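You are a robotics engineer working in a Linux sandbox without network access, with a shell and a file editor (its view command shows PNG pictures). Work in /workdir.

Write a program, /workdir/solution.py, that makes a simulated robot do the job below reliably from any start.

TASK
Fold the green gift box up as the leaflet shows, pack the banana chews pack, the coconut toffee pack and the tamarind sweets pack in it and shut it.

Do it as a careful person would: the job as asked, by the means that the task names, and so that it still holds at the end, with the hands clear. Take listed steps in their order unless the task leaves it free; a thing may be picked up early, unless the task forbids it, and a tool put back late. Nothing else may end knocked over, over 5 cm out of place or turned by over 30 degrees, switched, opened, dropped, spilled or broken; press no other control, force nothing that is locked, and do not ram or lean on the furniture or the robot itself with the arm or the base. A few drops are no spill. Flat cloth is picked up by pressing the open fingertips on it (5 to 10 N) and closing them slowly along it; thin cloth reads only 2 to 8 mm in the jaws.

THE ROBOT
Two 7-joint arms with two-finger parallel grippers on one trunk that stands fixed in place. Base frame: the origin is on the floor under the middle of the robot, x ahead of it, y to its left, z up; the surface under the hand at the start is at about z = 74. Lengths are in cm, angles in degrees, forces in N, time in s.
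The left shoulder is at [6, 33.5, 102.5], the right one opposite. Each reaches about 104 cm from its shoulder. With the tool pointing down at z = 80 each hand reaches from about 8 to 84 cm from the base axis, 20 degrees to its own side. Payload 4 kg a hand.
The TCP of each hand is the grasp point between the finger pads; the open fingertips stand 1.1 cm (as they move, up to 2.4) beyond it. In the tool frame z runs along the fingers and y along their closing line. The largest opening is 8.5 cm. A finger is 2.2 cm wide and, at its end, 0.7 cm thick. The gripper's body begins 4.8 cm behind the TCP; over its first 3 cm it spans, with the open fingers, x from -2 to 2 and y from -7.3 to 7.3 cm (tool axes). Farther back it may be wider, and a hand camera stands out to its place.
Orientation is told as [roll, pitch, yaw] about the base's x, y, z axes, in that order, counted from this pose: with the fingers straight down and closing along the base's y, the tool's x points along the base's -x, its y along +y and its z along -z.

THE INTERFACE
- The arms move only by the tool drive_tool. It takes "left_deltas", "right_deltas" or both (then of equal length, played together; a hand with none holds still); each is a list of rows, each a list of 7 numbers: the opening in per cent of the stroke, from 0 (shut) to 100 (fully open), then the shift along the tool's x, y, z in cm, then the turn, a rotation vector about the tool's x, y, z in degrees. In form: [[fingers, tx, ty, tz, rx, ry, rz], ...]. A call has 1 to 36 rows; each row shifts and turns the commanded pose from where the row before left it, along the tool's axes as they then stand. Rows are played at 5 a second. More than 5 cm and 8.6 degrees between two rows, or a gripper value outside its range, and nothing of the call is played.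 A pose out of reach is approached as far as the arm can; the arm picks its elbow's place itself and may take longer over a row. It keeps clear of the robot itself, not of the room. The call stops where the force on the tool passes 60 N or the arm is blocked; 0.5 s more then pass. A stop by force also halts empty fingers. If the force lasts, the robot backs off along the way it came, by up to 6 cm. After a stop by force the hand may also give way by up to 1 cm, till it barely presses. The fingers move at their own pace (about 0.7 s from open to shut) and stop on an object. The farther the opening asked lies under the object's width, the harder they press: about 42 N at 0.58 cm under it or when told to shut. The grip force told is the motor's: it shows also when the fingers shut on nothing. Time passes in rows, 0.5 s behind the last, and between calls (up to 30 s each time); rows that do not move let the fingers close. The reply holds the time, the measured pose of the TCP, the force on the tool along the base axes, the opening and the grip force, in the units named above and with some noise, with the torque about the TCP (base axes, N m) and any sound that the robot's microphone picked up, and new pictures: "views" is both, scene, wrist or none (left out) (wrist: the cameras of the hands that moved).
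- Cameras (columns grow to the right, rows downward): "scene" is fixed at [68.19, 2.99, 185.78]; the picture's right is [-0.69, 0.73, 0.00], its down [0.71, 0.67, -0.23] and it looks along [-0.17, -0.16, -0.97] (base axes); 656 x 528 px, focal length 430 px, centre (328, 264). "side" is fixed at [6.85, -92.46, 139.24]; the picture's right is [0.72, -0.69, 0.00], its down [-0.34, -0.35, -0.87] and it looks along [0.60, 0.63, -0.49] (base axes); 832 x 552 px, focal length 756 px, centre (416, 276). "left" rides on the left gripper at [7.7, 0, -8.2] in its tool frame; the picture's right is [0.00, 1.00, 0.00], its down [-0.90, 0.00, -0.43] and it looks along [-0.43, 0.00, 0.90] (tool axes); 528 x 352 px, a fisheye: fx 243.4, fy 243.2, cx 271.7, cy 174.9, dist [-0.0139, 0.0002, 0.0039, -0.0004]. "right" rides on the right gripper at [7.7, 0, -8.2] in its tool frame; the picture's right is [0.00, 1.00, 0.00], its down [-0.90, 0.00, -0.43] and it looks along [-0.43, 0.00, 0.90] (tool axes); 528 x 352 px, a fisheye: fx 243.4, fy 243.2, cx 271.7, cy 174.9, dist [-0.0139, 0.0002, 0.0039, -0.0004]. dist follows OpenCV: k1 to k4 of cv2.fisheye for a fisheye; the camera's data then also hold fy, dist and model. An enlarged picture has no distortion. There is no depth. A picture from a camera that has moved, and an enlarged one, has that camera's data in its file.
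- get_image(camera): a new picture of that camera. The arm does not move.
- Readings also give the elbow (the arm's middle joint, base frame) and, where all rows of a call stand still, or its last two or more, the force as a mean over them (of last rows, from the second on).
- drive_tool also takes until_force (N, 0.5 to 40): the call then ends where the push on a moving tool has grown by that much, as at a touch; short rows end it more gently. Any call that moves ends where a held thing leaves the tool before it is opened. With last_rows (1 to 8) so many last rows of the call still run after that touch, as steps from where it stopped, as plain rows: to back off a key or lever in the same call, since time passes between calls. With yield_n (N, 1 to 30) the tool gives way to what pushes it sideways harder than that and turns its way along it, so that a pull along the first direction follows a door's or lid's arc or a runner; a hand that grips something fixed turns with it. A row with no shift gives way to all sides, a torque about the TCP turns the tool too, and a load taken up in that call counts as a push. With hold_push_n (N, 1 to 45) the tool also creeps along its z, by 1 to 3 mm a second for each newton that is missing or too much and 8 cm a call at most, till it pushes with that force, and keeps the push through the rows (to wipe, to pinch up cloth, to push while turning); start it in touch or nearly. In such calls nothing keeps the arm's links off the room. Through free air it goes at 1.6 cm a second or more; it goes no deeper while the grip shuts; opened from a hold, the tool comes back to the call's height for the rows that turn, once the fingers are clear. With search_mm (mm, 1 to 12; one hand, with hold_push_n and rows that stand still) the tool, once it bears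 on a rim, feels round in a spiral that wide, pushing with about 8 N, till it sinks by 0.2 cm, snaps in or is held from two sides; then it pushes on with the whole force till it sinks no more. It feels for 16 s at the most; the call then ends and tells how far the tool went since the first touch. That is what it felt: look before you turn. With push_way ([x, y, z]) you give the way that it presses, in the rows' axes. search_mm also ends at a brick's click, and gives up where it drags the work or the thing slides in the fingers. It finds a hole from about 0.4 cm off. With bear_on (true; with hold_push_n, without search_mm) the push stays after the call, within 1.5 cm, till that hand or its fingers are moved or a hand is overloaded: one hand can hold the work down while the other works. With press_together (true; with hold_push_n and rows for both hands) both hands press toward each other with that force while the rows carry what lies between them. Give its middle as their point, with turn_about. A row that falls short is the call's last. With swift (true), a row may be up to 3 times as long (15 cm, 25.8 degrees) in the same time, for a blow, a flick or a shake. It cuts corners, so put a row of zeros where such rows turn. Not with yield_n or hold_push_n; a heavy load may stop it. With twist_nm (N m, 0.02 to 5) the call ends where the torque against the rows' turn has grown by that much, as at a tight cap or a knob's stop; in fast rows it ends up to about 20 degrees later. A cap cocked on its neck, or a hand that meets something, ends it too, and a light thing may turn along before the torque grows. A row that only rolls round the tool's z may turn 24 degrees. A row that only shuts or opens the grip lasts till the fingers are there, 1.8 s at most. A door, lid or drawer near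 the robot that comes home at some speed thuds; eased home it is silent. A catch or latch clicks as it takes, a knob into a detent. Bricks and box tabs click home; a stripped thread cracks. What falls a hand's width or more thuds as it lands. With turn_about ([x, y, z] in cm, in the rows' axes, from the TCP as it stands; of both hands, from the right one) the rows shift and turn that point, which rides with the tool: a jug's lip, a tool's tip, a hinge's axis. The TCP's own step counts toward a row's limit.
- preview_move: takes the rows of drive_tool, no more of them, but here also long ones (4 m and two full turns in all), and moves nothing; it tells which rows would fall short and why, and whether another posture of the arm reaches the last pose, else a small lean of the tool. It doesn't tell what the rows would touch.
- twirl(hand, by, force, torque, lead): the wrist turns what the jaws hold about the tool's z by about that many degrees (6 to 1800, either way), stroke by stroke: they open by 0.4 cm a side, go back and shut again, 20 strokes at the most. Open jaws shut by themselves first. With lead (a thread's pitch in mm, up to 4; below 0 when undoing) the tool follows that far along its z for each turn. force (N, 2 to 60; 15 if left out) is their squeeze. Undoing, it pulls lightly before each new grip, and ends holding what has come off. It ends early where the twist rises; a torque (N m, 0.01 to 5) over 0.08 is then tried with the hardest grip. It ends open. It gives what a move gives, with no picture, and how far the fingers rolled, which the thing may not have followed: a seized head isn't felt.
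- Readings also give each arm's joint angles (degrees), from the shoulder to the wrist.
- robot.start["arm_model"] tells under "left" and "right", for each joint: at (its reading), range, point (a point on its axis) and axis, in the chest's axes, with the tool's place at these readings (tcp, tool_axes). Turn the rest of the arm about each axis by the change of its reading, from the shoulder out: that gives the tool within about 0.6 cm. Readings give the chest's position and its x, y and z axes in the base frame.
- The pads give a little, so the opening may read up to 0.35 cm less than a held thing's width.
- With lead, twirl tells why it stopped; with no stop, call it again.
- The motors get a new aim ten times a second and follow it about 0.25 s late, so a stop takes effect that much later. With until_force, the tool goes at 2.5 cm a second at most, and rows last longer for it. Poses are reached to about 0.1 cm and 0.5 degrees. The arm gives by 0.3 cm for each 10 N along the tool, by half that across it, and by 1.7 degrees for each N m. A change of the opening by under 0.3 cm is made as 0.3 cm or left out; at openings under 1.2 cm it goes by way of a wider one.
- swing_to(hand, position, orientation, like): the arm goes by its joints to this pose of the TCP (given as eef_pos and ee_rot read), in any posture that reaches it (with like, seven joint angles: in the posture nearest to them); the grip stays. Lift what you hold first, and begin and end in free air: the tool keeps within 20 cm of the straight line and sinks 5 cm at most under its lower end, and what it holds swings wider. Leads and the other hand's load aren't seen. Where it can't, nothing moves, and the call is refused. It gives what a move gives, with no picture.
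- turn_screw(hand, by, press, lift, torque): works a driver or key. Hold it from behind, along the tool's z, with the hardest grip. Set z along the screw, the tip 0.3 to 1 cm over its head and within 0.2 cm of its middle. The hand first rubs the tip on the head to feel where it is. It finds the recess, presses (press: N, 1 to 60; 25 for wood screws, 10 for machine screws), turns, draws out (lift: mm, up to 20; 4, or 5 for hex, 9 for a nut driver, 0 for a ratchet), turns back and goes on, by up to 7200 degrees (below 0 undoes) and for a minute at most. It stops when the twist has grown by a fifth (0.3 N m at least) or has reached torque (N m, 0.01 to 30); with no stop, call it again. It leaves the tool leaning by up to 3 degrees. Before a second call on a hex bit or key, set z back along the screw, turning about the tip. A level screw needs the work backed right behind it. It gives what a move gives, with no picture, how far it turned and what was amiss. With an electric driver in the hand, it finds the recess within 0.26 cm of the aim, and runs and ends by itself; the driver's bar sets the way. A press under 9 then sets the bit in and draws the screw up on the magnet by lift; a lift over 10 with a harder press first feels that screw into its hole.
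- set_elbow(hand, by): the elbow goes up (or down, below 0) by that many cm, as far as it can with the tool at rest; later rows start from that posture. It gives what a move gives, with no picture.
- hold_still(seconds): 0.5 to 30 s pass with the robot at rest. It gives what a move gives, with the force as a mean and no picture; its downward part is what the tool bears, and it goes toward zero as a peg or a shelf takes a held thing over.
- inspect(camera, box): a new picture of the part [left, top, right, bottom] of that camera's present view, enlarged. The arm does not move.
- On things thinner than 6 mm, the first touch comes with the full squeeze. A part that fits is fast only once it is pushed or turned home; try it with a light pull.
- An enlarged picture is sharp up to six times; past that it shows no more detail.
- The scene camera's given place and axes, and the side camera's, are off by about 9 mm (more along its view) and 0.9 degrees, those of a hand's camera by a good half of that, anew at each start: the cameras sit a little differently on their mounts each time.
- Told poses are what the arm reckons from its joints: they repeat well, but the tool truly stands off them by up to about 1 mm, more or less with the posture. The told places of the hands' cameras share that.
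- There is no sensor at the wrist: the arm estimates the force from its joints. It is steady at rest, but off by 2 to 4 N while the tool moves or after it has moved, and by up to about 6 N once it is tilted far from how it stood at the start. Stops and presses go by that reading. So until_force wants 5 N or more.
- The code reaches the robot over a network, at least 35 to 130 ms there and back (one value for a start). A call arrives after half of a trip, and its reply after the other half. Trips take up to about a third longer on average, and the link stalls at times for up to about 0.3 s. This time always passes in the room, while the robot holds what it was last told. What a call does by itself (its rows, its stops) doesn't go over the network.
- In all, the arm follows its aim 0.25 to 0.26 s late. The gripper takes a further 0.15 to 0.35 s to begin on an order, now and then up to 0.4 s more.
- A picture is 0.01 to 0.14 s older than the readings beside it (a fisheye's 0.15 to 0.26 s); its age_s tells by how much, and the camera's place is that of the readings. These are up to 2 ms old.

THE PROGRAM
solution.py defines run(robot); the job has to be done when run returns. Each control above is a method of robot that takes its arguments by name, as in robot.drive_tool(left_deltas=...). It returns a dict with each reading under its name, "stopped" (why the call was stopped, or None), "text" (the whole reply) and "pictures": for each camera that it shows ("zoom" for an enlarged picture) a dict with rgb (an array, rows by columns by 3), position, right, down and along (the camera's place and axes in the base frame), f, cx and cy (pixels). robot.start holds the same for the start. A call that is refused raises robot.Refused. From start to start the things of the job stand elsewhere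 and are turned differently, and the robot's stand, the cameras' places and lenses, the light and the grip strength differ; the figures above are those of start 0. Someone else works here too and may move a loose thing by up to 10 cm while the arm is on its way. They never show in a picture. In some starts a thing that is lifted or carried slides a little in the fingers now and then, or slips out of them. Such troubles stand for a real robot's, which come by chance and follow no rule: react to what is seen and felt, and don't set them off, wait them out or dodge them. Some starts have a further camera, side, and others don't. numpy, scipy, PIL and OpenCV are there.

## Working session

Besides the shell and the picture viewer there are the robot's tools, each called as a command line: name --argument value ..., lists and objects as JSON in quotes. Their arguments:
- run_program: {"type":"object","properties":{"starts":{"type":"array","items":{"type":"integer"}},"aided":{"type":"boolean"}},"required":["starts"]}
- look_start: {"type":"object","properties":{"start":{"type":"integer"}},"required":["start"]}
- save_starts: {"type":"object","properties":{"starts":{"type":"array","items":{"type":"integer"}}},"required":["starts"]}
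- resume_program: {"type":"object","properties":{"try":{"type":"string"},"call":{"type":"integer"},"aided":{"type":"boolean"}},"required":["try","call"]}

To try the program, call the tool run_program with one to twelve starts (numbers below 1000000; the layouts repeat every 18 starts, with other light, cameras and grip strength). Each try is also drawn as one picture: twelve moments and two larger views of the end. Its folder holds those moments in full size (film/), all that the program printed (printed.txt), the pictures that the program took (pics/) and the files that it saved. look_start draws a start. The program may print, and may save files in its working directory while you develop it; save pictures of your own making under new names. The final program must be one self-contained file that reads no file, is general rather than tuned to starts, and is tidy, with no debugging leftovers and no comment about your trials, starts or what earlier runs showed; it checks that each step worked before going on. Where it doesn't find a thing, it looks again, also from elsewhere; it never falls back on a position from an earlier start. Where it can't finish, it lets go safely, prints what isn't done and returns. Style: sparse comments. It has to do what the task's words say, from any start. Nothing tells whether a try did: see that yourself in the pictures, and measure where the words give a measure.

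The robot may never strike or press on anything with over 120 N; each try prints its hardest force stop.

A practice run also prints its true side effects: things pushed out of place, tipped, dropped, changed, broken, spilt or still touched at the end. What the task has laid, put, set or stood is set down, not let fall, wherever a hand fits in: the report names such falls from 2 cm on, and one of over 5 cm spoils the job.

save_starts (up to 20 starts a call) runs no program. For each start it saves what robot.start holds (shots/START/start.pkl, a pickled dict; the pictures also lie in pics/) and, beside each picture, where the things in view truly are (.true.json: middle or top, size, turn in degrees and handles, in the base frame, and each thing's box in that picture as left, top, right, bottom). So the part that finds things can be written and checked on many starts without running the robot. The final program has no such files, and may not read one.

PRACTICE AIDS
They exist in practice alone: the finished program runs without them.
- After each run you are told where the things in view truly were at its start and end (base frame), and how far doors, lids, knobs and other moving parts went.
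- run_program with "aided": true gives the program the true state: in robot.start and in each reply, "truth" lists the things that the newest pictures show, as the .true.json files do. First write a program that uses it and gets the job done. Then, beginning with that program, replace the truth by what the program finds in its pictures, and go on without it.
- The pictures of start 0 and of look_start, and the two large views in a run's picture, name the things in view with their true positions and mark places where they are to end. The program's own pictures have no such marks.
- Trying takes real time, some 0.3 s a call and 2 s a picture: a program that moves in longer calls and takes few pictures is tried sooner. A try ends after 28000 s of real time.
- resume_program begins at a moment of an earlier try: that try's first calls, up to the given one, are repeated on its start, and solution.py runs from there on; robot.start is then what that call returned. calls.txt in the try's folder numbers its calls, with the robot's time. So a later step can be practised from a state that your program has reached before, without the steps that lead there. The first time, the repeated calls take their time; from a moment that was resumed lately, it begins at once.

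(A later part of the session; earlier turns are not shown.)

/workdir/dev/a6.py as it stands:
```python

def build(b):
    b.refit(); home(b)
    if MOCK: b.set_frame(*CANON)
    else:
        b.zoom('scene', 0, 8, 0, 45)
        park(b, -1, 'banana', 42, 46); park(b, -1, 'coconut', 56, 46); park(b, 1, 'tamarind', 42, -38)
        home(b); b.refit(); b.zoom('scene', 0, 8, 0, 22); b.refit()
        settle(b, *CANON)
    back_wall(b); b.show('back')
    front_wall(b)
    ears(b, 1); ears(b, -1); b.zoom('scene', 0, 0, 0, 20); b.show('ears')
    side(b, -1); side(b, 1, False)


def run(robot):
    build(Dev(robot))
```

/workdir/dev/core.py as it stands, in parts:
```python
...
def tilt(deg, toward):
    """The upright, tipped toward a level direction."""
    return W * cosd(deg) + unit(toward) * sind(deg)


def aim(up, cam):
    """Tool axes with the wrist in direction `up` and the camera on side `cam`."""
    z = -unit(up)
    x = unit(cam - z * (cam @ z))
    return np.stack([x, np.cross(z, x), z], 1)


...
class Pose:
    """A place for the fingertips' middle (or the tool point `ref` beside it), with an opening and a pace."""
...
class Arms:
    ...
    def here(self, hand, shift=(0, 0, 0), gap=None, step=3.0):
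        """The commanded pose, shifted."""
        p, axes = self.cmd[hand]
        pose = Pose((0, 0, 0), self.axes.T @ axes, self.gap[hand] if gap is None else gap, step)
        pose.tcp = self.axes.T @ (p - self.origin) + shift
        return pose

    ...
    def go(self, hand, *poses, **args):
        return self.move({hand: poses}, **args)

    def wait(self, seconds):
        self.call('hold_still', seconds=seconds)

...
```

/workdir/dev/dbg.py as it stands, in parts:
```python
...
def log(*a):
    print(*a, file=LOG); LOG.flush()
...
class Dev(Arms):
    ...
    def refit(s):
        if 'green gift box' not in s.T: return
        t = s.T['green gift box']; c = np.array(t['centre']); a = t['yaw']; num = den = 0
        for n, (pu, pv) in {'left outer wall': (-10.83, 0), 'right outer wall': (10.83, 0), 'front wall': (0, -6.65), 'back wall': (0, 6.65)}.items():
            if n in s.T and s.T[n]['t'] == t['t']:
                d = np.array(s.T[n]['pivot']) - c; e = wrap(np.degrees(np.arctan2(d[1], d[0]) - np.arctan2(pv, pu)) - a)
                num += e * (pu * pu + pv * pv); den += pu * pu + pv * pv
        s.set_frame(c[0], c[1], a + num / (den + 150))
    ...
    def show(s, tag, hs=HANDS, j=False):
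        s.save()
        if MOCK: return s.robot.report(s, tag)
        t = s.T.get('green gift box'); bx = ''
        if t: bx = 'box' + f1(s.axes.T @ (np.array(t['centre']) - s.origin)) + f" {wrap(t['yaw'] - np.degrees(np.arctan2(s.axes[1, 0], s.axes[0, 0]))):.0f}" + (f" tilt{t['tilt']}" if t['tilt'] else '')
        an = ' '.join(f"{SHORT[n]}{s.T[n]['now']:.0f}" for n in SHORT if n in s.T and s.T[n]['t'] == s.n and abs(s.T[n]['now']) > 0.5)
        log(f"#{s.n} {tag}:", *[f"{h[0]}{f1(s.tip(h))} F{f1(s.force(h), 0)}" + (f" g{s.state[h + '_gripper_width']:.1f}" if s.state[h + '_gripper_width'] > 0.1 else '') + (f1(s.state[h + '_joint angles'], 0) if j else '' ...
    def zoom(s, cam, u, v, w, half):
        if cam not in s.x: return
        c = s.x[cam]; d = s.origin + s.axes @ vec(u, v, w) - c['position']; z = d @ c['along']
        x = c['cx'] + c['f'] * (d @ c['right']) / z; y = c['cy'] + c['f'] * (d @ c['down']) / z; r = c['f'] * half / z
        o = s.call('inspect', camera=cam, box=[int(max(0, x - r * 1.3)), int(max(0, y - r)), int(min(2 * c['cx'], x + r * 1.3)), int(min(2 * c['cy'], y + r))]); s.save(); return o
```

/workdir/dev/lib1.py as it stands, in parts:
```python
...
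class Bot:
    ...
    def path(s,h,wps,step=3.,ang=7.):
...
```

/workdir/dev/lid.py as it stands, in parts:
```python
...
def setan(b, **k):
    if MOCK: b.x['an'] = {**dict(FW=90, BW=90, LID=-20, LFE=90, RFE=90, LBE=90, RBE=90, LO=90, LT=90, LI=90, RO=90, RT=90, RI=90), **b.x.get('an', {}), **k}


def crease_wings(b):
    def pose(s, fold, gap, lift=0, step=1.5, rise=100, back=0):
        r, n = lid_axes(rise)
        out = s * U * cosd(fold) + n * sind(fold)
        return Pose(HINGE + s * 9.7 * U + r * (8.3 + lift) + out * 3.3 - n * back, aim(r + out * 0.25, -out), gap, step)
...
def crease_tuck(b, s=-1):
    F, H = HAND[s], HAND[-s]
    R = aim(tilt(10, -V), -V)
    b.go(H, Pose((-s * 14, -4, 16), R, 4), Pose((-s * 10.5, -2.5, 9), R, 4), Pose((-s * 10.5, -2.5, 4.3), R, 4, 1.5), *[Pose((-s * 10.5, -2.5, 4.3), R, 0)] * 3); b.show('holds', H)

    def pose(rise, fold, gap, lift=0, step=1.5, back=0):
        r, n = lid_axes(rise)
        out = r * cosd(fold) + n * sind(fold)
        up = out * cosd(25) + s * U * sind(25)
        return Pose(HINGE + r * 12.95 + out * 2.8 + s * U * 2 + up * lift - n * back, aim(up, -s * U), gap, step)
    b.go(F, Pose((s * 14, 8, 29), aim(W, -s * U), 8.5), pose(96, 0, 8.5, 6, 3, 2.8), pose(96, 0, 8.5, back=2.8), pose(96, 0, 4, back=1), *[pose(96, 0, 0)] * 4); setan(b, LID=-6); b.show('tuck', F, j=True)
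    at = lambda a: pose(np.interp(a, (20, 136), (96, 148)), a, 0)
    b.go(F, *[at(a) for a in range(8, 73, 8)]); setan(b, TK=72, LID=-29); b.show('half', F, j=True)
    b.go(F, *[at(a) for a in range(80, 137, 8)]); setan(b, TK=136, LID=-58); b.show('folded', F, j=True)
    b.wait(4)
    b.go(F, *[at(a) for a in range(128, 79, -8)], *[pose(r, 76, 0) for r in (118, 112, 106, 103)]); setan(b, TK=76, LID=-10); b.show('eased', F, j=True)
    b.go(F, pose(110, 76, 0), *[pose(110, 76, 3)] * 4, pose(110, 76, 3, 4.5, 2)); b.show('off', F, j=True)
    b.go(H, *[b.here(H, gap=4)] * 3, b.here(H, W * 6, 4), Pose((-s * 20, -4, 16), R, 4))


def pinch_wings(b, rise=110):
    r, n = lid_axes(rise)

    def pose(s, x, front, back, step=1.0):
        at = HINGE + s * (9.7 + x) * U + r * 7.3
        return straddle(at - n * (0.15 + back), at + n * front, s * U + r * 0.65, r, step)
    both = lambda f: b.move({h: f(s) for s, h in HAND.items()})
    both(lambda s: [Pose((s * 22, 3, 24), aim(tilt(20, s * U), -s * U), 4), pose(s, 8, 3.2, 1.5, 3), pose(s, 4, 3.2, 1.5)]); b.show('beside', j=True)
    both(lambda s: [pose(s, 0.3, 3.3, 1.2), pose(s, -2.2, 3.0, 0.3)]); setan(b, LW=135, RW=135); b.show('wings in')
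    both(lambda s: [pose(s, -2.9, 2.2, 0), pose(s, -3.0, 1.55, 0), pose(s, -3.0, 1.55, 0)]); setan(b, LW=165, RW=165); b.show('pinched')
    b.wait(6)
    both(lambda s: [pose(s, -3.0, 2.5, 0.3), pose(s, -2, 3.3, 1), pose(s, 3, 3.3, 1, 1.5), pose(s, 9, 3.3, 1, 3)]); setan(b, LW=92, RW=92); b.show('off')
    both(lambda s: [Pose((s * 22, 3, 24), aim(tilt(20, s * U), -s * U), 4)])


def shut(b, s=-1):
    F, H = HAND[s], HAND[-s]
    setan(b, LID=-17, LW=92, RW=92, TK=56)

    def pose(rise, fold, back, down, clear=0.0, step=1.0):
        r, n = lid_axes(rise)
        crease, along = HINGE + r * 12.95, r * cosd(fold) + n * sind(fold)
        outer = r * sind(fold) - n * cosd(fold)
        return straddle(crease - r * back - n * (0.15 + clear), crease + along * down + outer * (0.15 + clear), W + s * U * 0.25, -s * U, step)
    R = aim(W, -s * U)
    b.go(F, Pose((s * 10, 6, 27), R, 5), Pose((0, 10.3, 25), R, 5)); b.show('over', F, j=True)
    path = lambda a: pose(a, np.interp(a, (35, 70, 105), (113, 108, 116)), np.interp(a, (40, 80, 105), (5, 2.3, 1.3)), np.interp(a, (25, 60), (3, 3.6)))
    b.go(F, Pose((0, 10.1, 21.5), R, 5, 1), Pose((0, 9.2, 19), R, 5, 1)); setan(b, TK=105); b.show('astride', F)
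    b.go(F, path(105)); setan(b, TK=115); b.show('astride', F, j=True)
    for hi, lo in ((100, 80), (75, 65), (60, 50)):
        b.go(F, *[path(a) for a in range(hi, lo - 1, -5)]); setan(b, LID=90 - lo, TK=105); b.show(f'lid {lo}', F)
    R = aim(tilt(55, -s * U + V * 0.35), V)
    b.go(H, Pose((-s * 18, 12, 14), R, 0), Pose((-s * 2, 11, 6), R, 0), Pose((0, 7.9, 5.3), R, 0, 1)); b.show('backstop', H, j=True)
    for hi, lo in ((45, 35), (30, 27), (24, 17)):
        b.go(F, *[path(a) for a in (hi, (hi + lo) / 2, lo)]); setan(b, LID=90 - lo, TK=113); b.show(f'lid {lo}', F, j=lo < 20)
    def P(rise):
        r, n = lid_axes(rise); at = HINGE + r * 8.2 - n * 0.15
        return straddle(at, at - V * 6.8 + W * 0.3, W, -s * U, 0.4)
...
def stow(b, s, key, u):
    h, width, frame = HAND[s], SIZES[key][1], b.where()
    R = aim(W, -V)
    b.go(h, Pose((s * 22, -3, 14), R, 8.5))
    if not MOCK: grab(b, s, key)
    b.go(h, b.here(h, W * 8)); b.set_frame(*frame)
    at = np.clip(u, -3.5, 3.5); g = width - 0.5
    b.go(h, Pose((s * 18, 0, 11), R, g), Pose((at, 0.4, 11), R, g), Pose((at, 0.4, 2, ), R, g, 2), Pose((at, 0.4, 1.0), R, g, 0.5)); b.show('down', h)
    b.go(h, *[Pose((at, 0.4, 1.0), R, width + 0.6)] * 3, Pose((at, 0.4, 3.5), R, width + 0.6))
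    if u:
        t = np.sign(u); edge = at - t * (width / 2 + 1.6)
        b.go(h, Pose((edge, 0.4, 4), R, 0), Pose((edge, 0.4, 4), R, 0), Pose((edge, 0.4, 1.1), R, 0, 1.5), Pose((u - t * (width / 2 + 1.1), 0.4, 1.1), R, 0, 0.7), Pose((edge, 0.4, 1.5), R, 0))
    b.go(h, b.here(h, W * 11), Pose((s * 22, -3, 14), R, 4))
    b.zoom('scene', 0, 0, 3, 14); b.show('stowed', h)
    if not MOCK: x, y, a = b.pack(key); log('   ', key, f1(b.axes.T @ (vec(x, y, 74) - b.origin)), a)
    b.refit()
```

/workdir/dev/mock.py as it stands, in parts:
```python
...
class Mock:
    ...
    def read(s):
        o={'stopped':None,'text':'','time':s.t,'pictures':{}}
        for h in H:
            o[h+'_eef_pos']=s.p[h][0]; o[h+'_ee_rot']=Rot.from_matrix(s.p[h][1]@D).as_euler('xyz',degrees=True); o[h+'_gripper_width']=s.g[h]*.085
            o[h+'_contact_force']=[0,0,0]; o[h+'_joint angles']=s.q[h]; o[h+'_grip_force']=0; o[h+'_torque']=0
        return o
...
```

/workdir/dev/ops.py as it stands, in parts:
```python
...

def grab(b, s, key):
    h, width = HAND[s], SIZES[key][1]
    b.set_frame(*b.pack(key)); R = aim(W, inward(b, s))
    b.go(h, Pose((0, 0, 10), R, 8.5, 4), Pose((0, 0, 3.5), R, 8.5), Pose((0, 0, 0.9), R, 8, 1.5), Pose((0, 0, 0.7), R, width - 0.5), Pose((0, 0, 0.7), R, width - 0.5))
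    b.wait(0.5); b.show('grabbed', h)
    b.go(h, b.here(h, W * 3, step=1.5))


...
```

View /workdir/tmp/m.png

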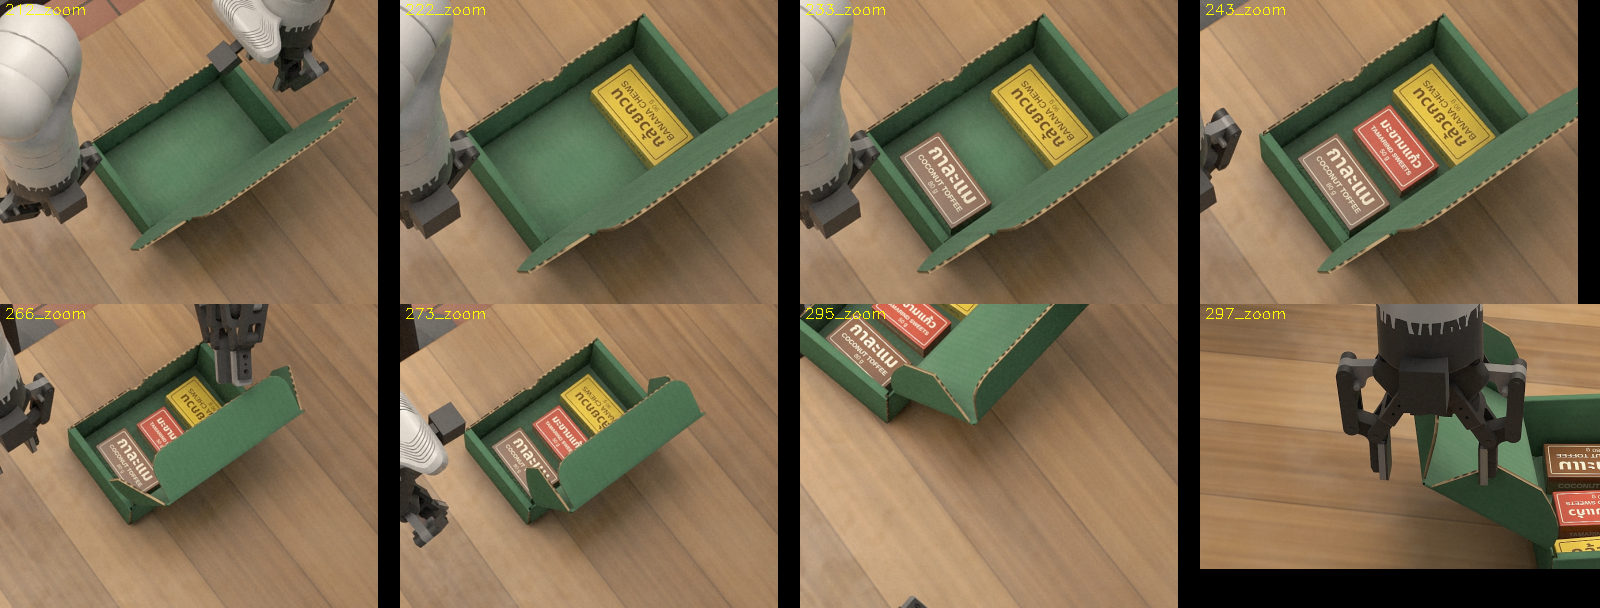

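```bash
cd /workdir; python3 - <<'E'
s=open('dev/lid.py').read()
s=s.replace("R = aim(tilt(10, -V), -V)\n    b.go(H, Pose((-s * 14, -4, 16), R, 4), Pose((-s * 10.5, -2.5, 9), R, 4), Pose((-s * 10.5, -2.5, 4.3), R, 4, 1.5), *[Pose((-s * 10.5, -2.5, 4.3), R, 0)] * 3)",
 "R = aim(tilt(24, -V), -V)\n    b.go(H, Pose((-s * 16, -4, 16), R, 4), Pose((-s * 10.5, -3, 9), R, 4), Pose((-s * 10.5, -1.5, 4.3), R, 4, 1.5), *[Pose((-s * 10.5, -1.5, 4.3), R, 0)] * 3)")
i=s.index("    b.go(F, *[at(a) for a in range(128, 79, -8)]"); j=s.index("    b.go(H, *[b.here(H, gap=4)] * 3")
s=s[:i]+'''    b.go(F, *[at(a) for a in range(128, 79, -8)], pose(118, 76, 0)); setan(b, TK=76, LID=-28); b.show('eased', F, j=True)
    b.go(F, *[pose(118, 76, 3)] * 4, pose(118, 76, 3, 4.5, 2)); b.show('off', F, j=True)
    Q = aim(W, -s * U)
    b.go(F, Pose((s * 2, 9, 26), Q, 0), Pose((0, 15, 24), Q, 0), Pose((0, 16.5, 16), Q, 0)); b.show('behind', F, j=True)
    b.go(F, Pose((0, 4.8, 16.5), Q, 0, 1.2)); setan(b, LID=14); b.show('pushed', F); b.wait(2)
    b.go(F, Pose((0, 11, 17, ), Q, 0, 1.2), Pose((0, 12, 23), Q, 0)); setan(b, LID=-8); b.show('left', F)
'''+s[j:]
s=s.replace("def pinch_wings(b, rise=110)","def pinch_wings(b, rise=108)")
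s=s.replace("pose(s, -3.0, 2.5, 0.3), pose(s, -2, 3.3, 1), pose(s, 3, 3.3, 1, 1.5)","pose(s, -2.8, 2.5, 0), pose(s, -2, 3.3, 0), pose(s, 0, 3.3, 0), pose(s, 3, 3.3, 1, 1.5)")
s=s.replace("b.go(F, Pose((s * 10, 6, 27), R, 5), Pose((0, 10.3, 25), R, 5))","b.go(F, Pose((0, 10, 24.5), R, 5), Pose((0, 7.6, 24), R, 5))").replace("Pose((0, 10.1, 21.5), R, 5, 1), Pose((0, 9.2, 19), R, 5, 1)","Pose((0, 7.3, 21.5), R, 5, 1), Pose((0, 7, 19), R, 5, 1)")
s=s.replace("b.go(F, path(105))","b.go(F, path(95))").replace("((100, 80), (75, 65)","((90, 80), (75, 65)").replace("setan(b, LID=-17, LW=92, RW=92, TK=56)","setan(b, LID=-8, LW=92, RW=92, TK=76)")
s=s.replace("grab(b, s, key)","grab(b, s, key, low)").replace("    R = aim(W, -V)\n    b.go(h, Pose((s * 22, -3, 14), R, 8.5))","    R = aim(W, -V); low = 0.7 if u else 1.15\n    b.go(h, Pose((s * 22, -3, 14), R, 8.5))").replace("(at, 0.4, 1.0)","(at, 0.4, low + 0.3)").replace("(at, 0.4, 2, )","(at, 0.4, 3)")
open('dev/lid.py','w').write(s)
s=open('dev/ops.py').read()
s=s.replace("def grab(b, s, key):","def grab(b, s, key, low=0.7):").replace("Pose((0, 0, 0.9), R, 8, 1.5), Pose((0, 0, 0.7), R, width - 0.5), Pose((0, 0, 0.7), R, width - 0.5))","Pose((0, 0, low + 0.2), R, 8, 1.5), Pose((0, 0, low), R, width - 0.5), Pose((0, 0, low), R, width - 0.5))")
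open('dev/ops.py','w').write(s)
E
cat > dev/a8.py <<'E'

def run(robot):
    b = Dev(robot); build(b)
    b.refit(); log('LID'); setan(b)
    stow(b, -1, 'banana', -6.1); stow(b, -1, 'coconut', 6.2); stow(b, 1, 'tamarind', 0)
    crease_wings(b); pinch_wings(b); b.zoom('scene', 0, 5, 8, 18); b.show('pinched'); b.refit()
    crease_tuck(b); b.zoom('scene', 0, 5, 8, 18); b.show('creased'); b.refit()
    shut(b)
RESUME = ('038_start16', 171)
E
dev/mk ops.py a6.py lid.py a8.py; python3 dev/mock.py 2>&1 | grep -v ': *$' | sed -n '/pinched/,$p' | sed 's/| r RFE~follower.*//' | cut -c1-200
```

```text
 454s pinched: | l LID~link:0.7 LW~link:0.8 | r LID~link:0.8 RW~link:0.7
 469s holds: 
 473s tuck: | l TK~link:0.2 
 475s half: | l TK~link:0.1 
 477s folded: | l TK~link:0.2 LW~palm:0.7 
 483s eased: | l TK~link:0.2 
 485s off: 
 488s behind: 
 491s pushed: | l LID~follower:-0.1 TK~follower:-0.1 | r TK~block:0.4 RFE~follower:0.5 RO~follower:0.1 RT~follower:0.2 RI~follower:0.1 RW~block:0.7
 495s left: 
 501s astride: | l LID~follower:0.0 TK~follower:0.1
 506s lid 50: | l TK~follower:0.8
 513s backstop: | l TK~follower:0.8 right IK 26.3 right j6=-117 | r BW~link:0.6 LID~link:0.4
 514s lid 35: | r BW~link:0.6 LID~link:0.4
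 515s lid 27: | l TK~follower:1.0 | r BW~link:0.6 LID~link:0.4
 516s lid 17: | l TK~follower:1.0 | r BW~link:0.6 LID~link:0.4
 518s low: | r BW~link:0.6 LID~link:0.4
 519s low: | l LID~follower:0.5 | r BW~link:0.6 LID~link:0.4
 520s shut: | l LID~follower:-0.0 | r BW~link:0.6 LID~link:0.4
 521s shut: | l LID~follower:-0.1 | r BW~link:0.6 LID~link:0.4
 536s held: | l LID~follower:-0.1 | r BW~link:0.6 LID~link:0.4
 539s free: right IK 12.5 right j6=-117
```

resume_program --try "runs/038_start16" --call 171 --aided true

```text
start 16: the program crashed; ended at 644 s after 70 calls; force stops 0; side effects: gift box lid is still touched; gift box flap is still touched; picture: runs/043_start16/film.png
truly, at the start (base frame, cm): green gift box middle [52.9, -4.0, 74.1], turned -69.0 degrees; banana chews pack middle [44.2, 39.0, 75.1], turned -81.0 degrees; green gift box inside top [53.2, -3.9, 74.3], turned -69.0 degrees; coconut toffee pack middle [56.3, 27.6, 75.1], turned 3.0 degrees; tamarind sweets pack middle [40.9, -32.8, 75.1], turned -10.0 degrees; green gift box left inner wall middle [45.3, 15.8, 74.1], turned to 0.0 degrees (shut 90.0, open 0.0); green gift box left wall top middle [46.6, 12.5, 74.1], turned to 0.0 degrees (shut 90.0, open 0.0); green gift box front wall middle [43.6, -7.5, 74.1], turned to 0.0 degrees (shut 90.0, open 0.0); green gift box right front ear middle [48.6, -20.1, 74.1], turned to -0.0 degrees (shut 90.0, open 0.0); green gift box left outer wall middle [47.8, 9.2, 74.1], turned to 0.0 degrees (shut 90.0, open 0.0); green gift box left front ear middle [38.9, 5.1, 74.1], turned to -0.0 degrees (shut 90.0, open 0.0); green gift box right outer wall middle [57.9, -17.2, 74.1], turned to 0.0 degrees (shut 90.0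, open 0.0); green gift box left back ear middle [57.2, 12.1, 74.1], turned to 0.0 degrees (shut 90.0, open 0.0); green gift box right wall top middle [59.2, -20.5, 74.1], turned to 0.0 degrees (shut 90.0, open 0.0); green gift box right inner wall middle [60.4, -23.8, 74.1], turned to 0.0 degrees (shut 90.0, open 0.0); green gift box back wall middle [62.1, -0.5, 74.1], turned to -0.0 degrees (shut 90.0, open 0.0)
truly, at the end (base frame, cm): green gift box middle [49.2, 5.0, 74.1], turned -90.0 degrees; banana chews pack middle [49.5, 11.4, 75.4], turned -180.0 degrees; green gift box inside top [49.6, 5.0, 74.3], turned -90.0 degrees; coconut toffee pack middle [49.6, -1.3, 75.4], turned -1.0 degrees; tamarind sweets pack middle [49.6, 5.0, 75.4], turned 0.0 degrees; green gift box tuck flap middle [46.1, 5.0, 88.1], turned to 112.1 degrees (shut 90.0, open 0.0); green gift box lid middle [51.6, 5.0, 85.7], turned to 38.3 degrees (shut 90.0, open 0.0); green gift box left lid wing middle [49.6, 14.6, 84.2], turned to 93.4 degrees (shut 90.0, open 0.0); green gift box right lid wing middle [49.6, -4.6, 84.2], turned to 92.4 degrees (shut 90.0, open 0.0); green gift box front wall middle [42.6, 5.0, 77.4], turned to 89.6 degrees (shut 90.0, open 0.0); green gift box left wall top middle [49.2, 15.5, 80.6], turned to 91.7 degrees (shut 90.0, open 0.0); green gift box right wall top middle [49.2, -5.5, 80.7], turned to 83.9 degrees (shut 90.0, open 0.0); green gift box back wall middle [55.8, 5.0, 77.4], turned to 91.2 degrees (shut 90.0, open 0.0); green gift box left inner wall middle [49.2, 15.1, 77.4], turned to 87.6 degrees (shut 90.0, open 0.0); green gift box left outer wall middle [49.2, 15.9, 77.4], turned to 89.6 degrees (shut 90.0, open 0.0); green gift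 box right inner wall middle [49.2, -5.1, 77.5], turned to 95.5 degrees (shut 90.0, open 0.0)
truly, parts that move: green gift box left inner wall turns from 90 (shut) to 0 (open) degrees: 0 at the start, 0 to 87.6 on the way, 87.6 at the end; green gift box left wall top turns from 90 (shut) to 0 (open) degrees: 0 at the start, 0 to 92.8 on the way, 91.7 at the end; green gift box front wall turns from 90 (shut) to 0 (open) degrees: 0 at the start, 0 to 89.6 on the way, 89.6 at the end; green gift box right front ear turns from 90 (shut) to 0 (open) degrees: -0 at the start, -0 to 89.6 on the way, 89.6 at the end; green gift box left outer wall turns from 90 (shut) to 0 (open) degrees: 0 at the start, 0 to 89.6 on the way, 89.6 at the end; green gift box left front ear turns from 90 (shut) to 0 (open) degrees: -0 at the start, -0 to 89.6 on the way, 89.6 at the end; green gift box right outer wall turns from 90 (shut) to 0 (open) degrees: 0 at the start, 0 to 89.7 on the way, 89.6 at the end; green gift box left back ear turns from 90 (shut) to 0 (open) degrees: 0 at the start, 0 to 0 on the way, 0 at the end
Traceback (most recent call last):
  File "solution.py", line 624, in run
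    shut(b)
    ~~~~^^^
  File "solution.py", line 586, in shut
    b.go(H, Pose((-s * 18, 12, 14), R, 0), Pose((-s * 2, 11, 6), R, 0), Pose((0, 7.9, 5.3), R, 0, 1)); b.show('backstop', H, j=True)
    ~~~~^^^^^^^^^^^^^^^^^^^^^^^^^^^^^^^^^^^^^^^^^^^^^^^^^^^^^^^^^^^^^^^^^^^^^^^^^^^^^^^^^^^^^^^^^^^^^
  File "solution.py", line 152, in go
    return self.move({hand: poses}, **args)
           ~~~~~~~~~^^^^^^^^^^^^^^^^^^^^^^^
  File "solution.py", line 219, in move
    if not ok and not soft and not kw: s.show('FAILED', j=True); s.zoom('side', 0, 0, 4, 25); s.zoom('scene', 0, 0, 4, 25); raise RuntimeError('move failed')
                                                                                                                            ^^^^^^^^^^^^^^^^^^^^^^^^^^^^^^^^^
RuntimeError: move failed
```

```bash
cd /workdir; dev/lg2 | grep -v 'grabbed\|stowed' | sed -n '4,9p;/beside/,$p' | cut -c1-150
```

```text
#177 down: l[-3.5 0.4 1.1] F[1 0 -2] g5.0 box[0.0 0.0 0.1] 0 LID-20
    banana [-6.0 0.4 0.0] -179.0
#187 down: l[3.5 0.4 1.0] F[2 -3 -1] g4.8 box[0.0 0.0 0.1] 0 LID-20
    coconut [6.2 0.5 0.0] -1.0
#197 down: r[0.0 0.4 1.5] F[-0 1 -1] g4.6 box[0.0 0.0 0.1] 0
    tamarind [0.0 0.5 0.0] 0.0
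#213 beside: l[-13.6 8.2 13.8] F[3 -1 -0] g4.9[-32 63 -38 74 -23 71 98] r[13.7 8.3 13.7] F[-2 1 -3] g4.8[-19 60 -31 78 -35 65 100] box[0.1 0.2 0.1] 1 
#214 wings in: l[-7.4 7.7 13.9] F[-1 -2 -1] g3.5 r[7.5 7.9 13.9] F[2 2 -4] g3.5 box[0.1 0.2 0.1] 1 LID-21 LW132 RW130
#215 pinched: l[-6.6 8.3 13.7] F[1 -4 2] g1.7 r[6.7 8.3 13.7] F[0 1 -4] g1.8 box[0.1 0.1 0.2] 1 LID-19 LW158 RW157
#217 off: l[-18.7 7.9 13.7] F[2 1 0] g4.4 r[18.7 8.0 13.8] F[-1 1 -3] g4.4 box[0.1 -0.0 0.1] 0 LW94 RW93
#219 pinched: l[-21.9 3.1 23.9] F[3 -1 -2] g4.2 r[22.1 3.1 23.9] F[-1 1 -2] g4.2 box[0.1 -0.0 0.1] 0 LW94 RW93
#220 holds: r[10.5 -1.4 4.1] F[-0 1 0] g1.0 box[-0.1 0.0 0.2] 0 LID-20 LW94 RW92
#221 tuck: l[-1.9 8.4 22.1] F[1 -0 -1] g0.3[-5 42 -34 68 -3 70 68] box[-0.1 0.0 0.2] 0 LID-8 TK1 LW94 RW92
#222 half: l[-1.9 11.1 20.1] F[2 -2 2] g0.3[-2 26 -27 118 6 -8 76] box[-0.1 0.1 0.1] 0 LID-26 TK70 LW94 RW92
#223 folded: l[-2.0 15.1 14.4] F[2 -0 3] g0.3[15 58 -10 130 4 -86 94] box[-0.1 0.0 0.2] 0 BW87 LID-54 TK135 LW94 RW92
#225 eased: l[-2.0 10.7 19.9] F[2 -1 -2] g0.3[5 26 -20 124 4 -20 77] box[-0.1 0.0 0.2] 0 LID-28 TK76 LW94 RW92
#226 off: l[-3.9 7.7 22.5] F[1 -2 -1] g3.0[-0 19 -25 128 8 -17 74] box[-0.1 0.0 0.2] 0 LID-28 TK76 LW93 RW92
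#227 behind: l[0.1 16.6 15.9] F[1 -1 0][23 56 -7 39 6 85 62] box[-0.1 0.0 0.2] 0 LID-28 TK76 LW93 RW92
#228 pushed: l[0.1 4.9 16.4] F[2 0 -1] box[-0.1 0.0 0.2] 0 LID14 TK76 LW93 RW92
#230 left: l[0.1 12.0 22.8] F[1 -0 1] box[-0.1 0.0 0.2] 0 LID4 TK76 LW93 RW92
#232 creased: l[0.1 12.1 22.9] F[1 -1 0] r[20.0 -3.8 15.9] F[0 1 2] g4.0 box[-0.1 0.0 0.1] 0 LID4 TK76 LW93 RW92
#233 over: l[0.0 7.6 23.8] F[-0 -1 -1] g5.0[25 40 -9 57 6 83 58] box[0.0 0.0 0.1] 0 LID4 TK76 LW93 RW92
#234 astride: l[0.1 7.0 19.3] F[2 -2 7] g5.0 box[0.0 0.0 0.1] 0 LID4 TK99 LW93 RW92
#235 astride: l[0.2 6.1 18.8] F[1 -3 12] g3.6[13 45 -14 62 -8 79 67] box[0.0 0.0 0.1] 0 LID7 TK120 LW93 RW92
#236 lid 80: l[0.1 3.1 17.5] F[1 -2 2] g3.9 box[0.0 0.0 0.1] 0 LID12 TK111 LW93 RW92
#237 lid 65: l[0.1 0.6 15.7] F[1 -2 3] g4.3 box[0.0 0.0 0.1] 0 LID24 TK111 LW93 RW92
#238 lid 50: l[0.1 -1.2 13.5] F[2 -0 2] g4.8 box[0.0 0.0 0.1] 0 LID38 TK112 LW93 RW92
   #239>> right hand out of reach, approached as far as the arm can: row 23 (row 23: joint 5, 7 at its end (1 is at the shoulder); short by 0.7 cm and
#239 FAILED: l[0.1 -1.1 13.5] F[2 -1 2] g4.8[14 34 -15 92 -7 51 67] r[17.8 11.4 14.2] F[-1 0 -3][-29 71 -57 65 176 -70 175] box[0.0 0.0 0.1] 0 LID38 T
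```

```bash
cd /workdir; ls; ls dev; wc -l dev/*.py; cat dev/core.py dev/dbg.py
```

```text
__pycache__
dev
pics
runs
shots
solution.py
start0
tmp
a1.py
a2.py
a3.py
a4.py
a5.py
a6.py
a7.py
a8.py
core.py
d1.py
dbg.py
e1.py
e2.py
e3.py
e4.py
e5.py
e6.py
e7.py
e8.py
e9.py
kin.py
lg
lg2
lib0.py
lib1.py
lid.py
mk
mock.py
mont.py
ops.py
p1.py
viz.py
   36 dev/a1.py
   17 dev/a2.py
    6 dev/a3.py
   25 dev/a4.py
   13 dev/a5.py
   17 dev/a6.py
    1 dev/a7.py
    9 dev/a8.py
  161 dev/core.py
   14 dev/d1.py
   84 dev/dbg.py
   19 dev/e1.py
   26 dev/e2.py
   29 dev/e3.py
   22 dev/e4.py
   19 dev/e5.py
   31 dev/e6.py
   27 dev/e7.py
   17 dev/e8.py
   18 dev/e9.py
  108 dev/kin.py
   27 dev/lib0.py
  113 dev/lib1.py
  128 dev/lid.py
   44 dev/mock.py
   13 dev/mont.py
  226 dev/ops.py
   33 dev/p1.py
   17 dev/viz.py
 1300 total
import re

import cv2
import numpy as np
from scipy.spatial.transform import Rotation as Rot

HANDS = ('left', 'right')
HAND = {-1: 'left', 1: 'right'}
DOWN = np.diag([-1., 1., -1.])
U, V, W = np.eye(3)
STROKE = 8.5
CARD = 0.3


def sind(a):
    return np.sin(np.radians(a))


def cosd(a):
    return np.cos(np.radians(a))


def vec(*a):
    return np.array(a, float)


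def unit(a):
    return np.asarray(a, float) / np.linalg.norm(a)


def turn(axis, deg):
    return Rot.from_rotvec(unit(axis) * np.radians(deg)).as_matrix()


def wrap(a, period=360):
    return (a + period / 2) % period - period / 2


def tilt(deg, toward):
    """The upright, tipped toward a level direction."""
    return W * cosd(deg) + unit(toward) * sind(deg)


def aim(up, cam):
    """Tool axes with the wrist in direction `up` and the camera on side `cam`."""
    z = -unit(up)
    x = unit(cam - z * (cam @ z))
    return np.stack([x, np.cross(z, x), z], 1)


def reach(gap):
    """How far the fingertips stand beyond the TCP at this opening."""
    return np.sqrt(5.75 ** 2 - (gap / 2 - 0.57) ** 2) - 3.3


def between(start, end, steps):
    """Even steps from one (position, axes, opening) to another."""
    spin = Rot.from_matrix(start[1].T @ end[1]).as_rotvec()
    return [(start[0] + (end[0] - start[0]) * t, start[1] @ Rot.from_rotvec(spin * t).as_matrix(),
             start[2] + (end[2] - start[2]) * t) for t in np.arange(1, steps + 1) / steps]


class Pose:
    """A place for the fingertips' middle (or the tool point `ref` beside it), with an opening and a pace."""

    def __init__(self, at, axes, gap=0.0, step=3.0, ref=(0, 0, 0)):
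        self.axes, self.gap, self.step = axes, gap, step
        self.tcp = vec(*at) - axes @ (vec(*ref) + W * reach(gap))


class Arms:
    """Plays poses given in the box's frame: u to the right, v toward the lid, w up from the table."""

    def __init__(self, robot):
        self.robot = robot
        self.state = robot.start
        self.origin, self.axes = vec(0, 0, 74), np.eye(3)
        self.gap = {h: min(STROKE, self.state[h + '_gripper_width']) for h in HANDS}
        self.cmd = {h: self.measured(h) for h in HANDS}

    def call(self, name, **args):
        reply = getattr(self.robot, name)(**args)
        if 'left_eef_pos' in reply:
            self.state = reply
        return reply

    def measured(self, hand):
        axes = Rot.from_euler('xyz', self.state[hand + '_ee_rot'], degrees=True).as_matrix() @ DOWN
        return vec(*self.state[hand + '_eef_pos']), axes

    def set_frame(self, x, y, yaw):
        self.origin, self.axes = vec(x, y, self.origin[2]), turn(W, yaw)

    def tip(self, hand):
        p, axes = self.measured(hand)
        return self.axes.T @ (p + axes[:, 2] * reach(min(STROKE, self.state[hand + '_gripper_width'])) - self.origin)

    def force(self, hand):
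        return self.axes.T @ vec(*self.state[hand + '_contact_force'])

    def here(self, hand, shift=(0, 0, 0), gap=None, step=3.0):
        """The commanded pose, shifted."""
        p, axes = self.cmd[hand]
        pose = Pose((0, 0, 0), self.axes.T @ axes, self.gap[hand] if gap is None else gap, step)
        pose.tcp = self.axes.T @ (p - self.origin) + shift
        return pose

    def rows(self, hand, poses):
        track = [(*self.cmd[hand], self.gap[hand])]
        for pose in poses:
            p, axes, _ = track[-1]
            q, to = self.origin + self.axes @ pose.tcp, self.axes @ pose.axes
            steps = max(np.linalg.norm(q - p) / pose.step, np.degrees(Rot.from_matrix(axes.T @ to).magnitude()) / 8, 1)
            track += between(track[-1], (q, to, pose.gap), int(np.ceil(steps - 1e-6)))
        return track[1:]

    def move(self, plans, **args):
        """Plays a list of poses for each hand; tells whether it ran to its end."""
        tracks = {h: self.rows(h, poses) for h, poses in plans.items()}
        length = max(map(len, tracks.values()))
        tracks = {h: track + track[-1:] * (length - len(track)) for h, track in tracks.items()}
        while any(tracks.values()):
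            deltas = {}
            for hand, track in tracks.items():
                p, axes = self.cmd[hand]
                deltas[hand + '_deltas'] = rows = []
                for q, to, gap in track[:36]:
                    spin = Rot.from_matrix(axes.T @ to).as_rotvec(degrees=True)
                    rows.append([float(x) for x in (np.clip(gap / STROKE * 100, 0, 100), *axes.T @ (q - p), *spin)])
                    p, axes, self.gap[hand] = q, to, gap
                self.cmd[hand] = p, axes
            reply = self.call('drive_tool', **deltas, **args)
            parted = re.search(r'stopped in row (\d+).*left the tool', reply['text'])
            if parted:
                # Fingers coming off the card end the call too: take up both hands' aims again.
                tracks = {h: track[int(parted[1]) - 1:] for h, track in tracks.items()}
                length = max(map(len, tracks.values()))
                for hand in HANDS:
                    track = tracks.get(hand) or [(*self.cmd[hand], self.gap[hand])] * length
                    self.cmd[hand] = self.measured(hand)
                    tracks[hand] = between((*self.cmd[hand], track[0][2]), track[0], 3) + track[1:]
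                continue
            short = [h for h in HANDS if reply['stopped'] or h + ' hand out of reach' in reply['text']]
            for hand in short:
                self.cmd[hand] = self.measured(hand)
            if short:
                return False
            tracks = {h: track[36:] for h, track in tracks.items()}
        return True

    def go(self, hand, *poses, **args):
        return self.move({hand: poses}, **args)

    def wait(self, seconds):
        self.call('hold_still', seconds=seconds)

    def swing(self, hand, position, axes, like):
        angles = Rot.from_matrix(axes @ DOWN).as_euler('xyz', degrees=True)
        self.call('swing_to', hand=hand, position=[float(x) for x in position],
                  orientation=[float(x) for x in angles], like=list(like))
        self.cmd = {h: self.measured(h) for h in HANDS}


# ---------------------------------------------------------------- dev only
import pickle, os, sys
LOG = open('log.txt', 'w')
RESUME = None
def log(*a):
    print(*a, file=LOG); LOG.flush()
def f1(v, n=1): return '[' + ' '.join(f'{x:.{n}f}' for x in v) + ']'
SHORT = {'front wall': 'FW', 'back wall': 'BW', 'lid': 'LID', 'tuck flap': 'TK'}
for s_, S_ in (('left', 'L'), ('right', 'R')):
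    for n_, N_ in (('front ear', 'FE'), ('back ear', 'BE'), ('outer wall', 'O'), ('wall top', 'T'), ('inner wall', 'I'), ('lid wing', 'W')): SHORT[s_ + ' ' + n_] = S_ + N_
def packed(o, f):
    o = dict(o); o['pictures'] = {k: dict(c, rgb=f(c['rgb'])) for k, c in o.get('pictures', {}).items()}; return o
class Replay:
    """records all replies; with RESUME = (run, n) hands back the first n recorded ones"""
    def __init__(s, robot):
        s.robot, s.Refused, s.old, s.k, s.rec = robot, robot.Refused, [], 0, open('replies.pkl', 'wb')
        if isinstance(RESUME, tuple) and robot.start['time'] > 0.5:
            f = open(f'/workdir/runs/{RESUME[0]}/replies.pkl', 'rb'); s.old = [pickle.load(f) for _ in range(RESUME[1] + 1)]
        s.start = s.next('start', lambda: robot.start)
    def next(s, name, get):
        if s.k < len(s.old):
            was, o = s.old[s.k]; assert was == name, (s.k, was, name)
            pickle.dump((name, o), s.rec); o = packed(o, lambda x: cv2.imdecode(x, 1))
            if s.k == len(s.old) - 1: LOG.seek(0); LOG.truncate(); log('resumed', s.k, o.get('time'), s.robot.start['time'])
        else:
            o = get(); pickle.dump((name, packed(o, lambda x: cv2.imencode('.png', x, [cv2.IMWRITE_PNG_COMPRESSION, 1])[1])), s.rec)
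        s.rec.flush(); s.k += 1; return o
    def __getattr__(s, name): return lambda **kw: s.next(name, lambda: getattr(s.robot, name)(**kw))
class Dev(Arms):
    def __init__(s, robot):
        if not MOCK: robot = Replay(robot)
        Arms.__init__(s, robot); s.n = 0; s.T = {}; s.x = {}; s.states = {}; s.last = {}
        if s.state['time'] > 0.5 and isinstance(RESUME, str):
            st = pickle.load(open(f'/workdir/runs/{RESUME}/states.pkl', 'rb'))
            k = min(st, key=lambda k: (abs(st[k]['time'] - s.state['time']), -k)); d = st[k]
            s.cmd, s.gap, s.origin, s.axes, s.n, s.x, s.T = d['cmd'], d['gap'], d['origin'], d['axes'], k, d['x'], d['T']
            s.states = {j: v for j, v in st.items() if j <= k}
            log('resumed', k, d['time'], s.state['time'])
        else:
            for cam, c in robot.start.get('pictures', {}).items():
                if cam in ('scene', 'side'): s.x[cam] = {k: v for k, v in c.items() if k != 'rgb'}
        s.take(s.state)
    def take(s, o):
        for t in o.get('truth', []): t['t'] = s.n; s.T[t['name'].replace('green gift box ', '')] = t
    def save(s):
        s.states[s.n] = pickle.loads(pickle.dumps(dict(time=s.state['time'], cmd=s.cmd, gap=s.gap, origin=s.origin, axes=s.axes, x=s.x, T=s.T, o={k: v for k, v in s.state.items() if k not in ('pictures', 'truth', 'arm_model')})))
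        if MOCK or s.robot.k >= len(s.robot.old): pickle.dump(s.states, open('states.pkl', 'wb'))
    def call(s, name, **kw):
        s.save()
        o = Arms.call(s, name, **kw); s.n += 1; s.take(o)
        for l in o['text'].split('\n'):
            if any(k in l for k in ('sound', 'heard', 'click', 'short', 'stopped', 'reach')): log(f'   #{s.n}>>', l[:170])
        return o
    def move(s, plans, soft=False, **kw):
        ok = Arms.move(s, plans, **kw)
        if not ok and not soft and not kw: s.show('FAILED', j=True); s.zoom('side', 0, 0, 4, 25); s.zoom('scene', 0, 0, 4, 25); raise RuntimeError('move failed')
        return ok
    def pack(s, key):
        t = next(t for n, t in s.T.items() if key in n); return (*t['centre'][:2], t['yaw'])
    def where(s): return s.origin[0], s.origin[1], np.degrees(np.arctan2(s.axes[1, 0], s.axes[0, 0]))
    def refit(s):
        if 'green gift box' not in s.T: return
        t = s.T['green gift box']; c = np.array(t['centre']); a = t['yaw']; num = den = 0
        for n, (pu, pv) in {'left outer wall': (-10.83, 0), 'right outer wall': (10.83, 0), 'front wall': (0, -6.65), 'back wall': (0, 6.65)}.items():
            if n in s.T and s.T[n]['t'] == t['t']:
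                d = np.array(s.T[n]['pivot']) - c; e = wrap(np.degrees(np.arctan2(d[1], d[0]) - np.arctan2(pv, pu)) - a)
                num += e * (pu * pu + pv * pv); den += pu * pu + pv * pv
        s.set_frame(c[0], c[1], a + num / (den + 150))
    def angle(s, short, default=0):
        return next((s.T[n]['now'] for n in SHORT if SHORT[n] == short and n in s.T), default)
    def show(s, tag, hs=HANDS, j=False):
        s.save()
        if MOCK: return s.robot.report(s, tag)
        t = s.T.get('green gift box'); bx = ''
        if t: bx = 'box' + f1(s.axes.T @ (np.array(t['centre']) - s.origin)) + f" {wrap(t['yaw'] - np.degrees(np.arctan2(s.axes[1, 0], s.axes[0, 0]))):.0f}" + (f" tilt{t['tilt']}" if t['tilt'] else '')
        an = ' '.join(f"{SHORT[n]}{s.T[n]['now']:.0f}" for n in SHORT if n in s.T and s.T[n]['t'] == s.n and abs(s.T[n]['now']) > 0.5)
        log(f"#{s.n} {tag}:", *[f"{h[0]}{f1(s.tip(h))} F{f1(s.force(h), 0)}" + (f" g{s.state[h + '_gripper_width']:.1f}" if s.state[h + '_gripper_width'] > 0.1 else '') + (f1(s.state[h + '_joint angles'], 0) if j else '') for h in ([hs] if isinstance(hs, str) else hs)], bx, an)
    def zoom(s, cam, u, v, w, half):
        if cam not in s.x: return
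        c = s.x[cam]; d = s.origin + s.axes @ vec(u, v, w) - c['position']; z = d @ c['along']
        x = c['cx'] + c['f'] * (d @ c['right']) / z; y = c['cy'] + c['f'] * (d @ c['down']) / z; r = c['f'] * half / z
        o = s.call('inspect', camera=cam, box=[int(max(0, x - r * 1.3)), int(max(0, y - r)), int(min(2 * c['cx'], x + r * 1.3)), int(min(2 * c['cy'], y + r))]); s.save(); return o
```

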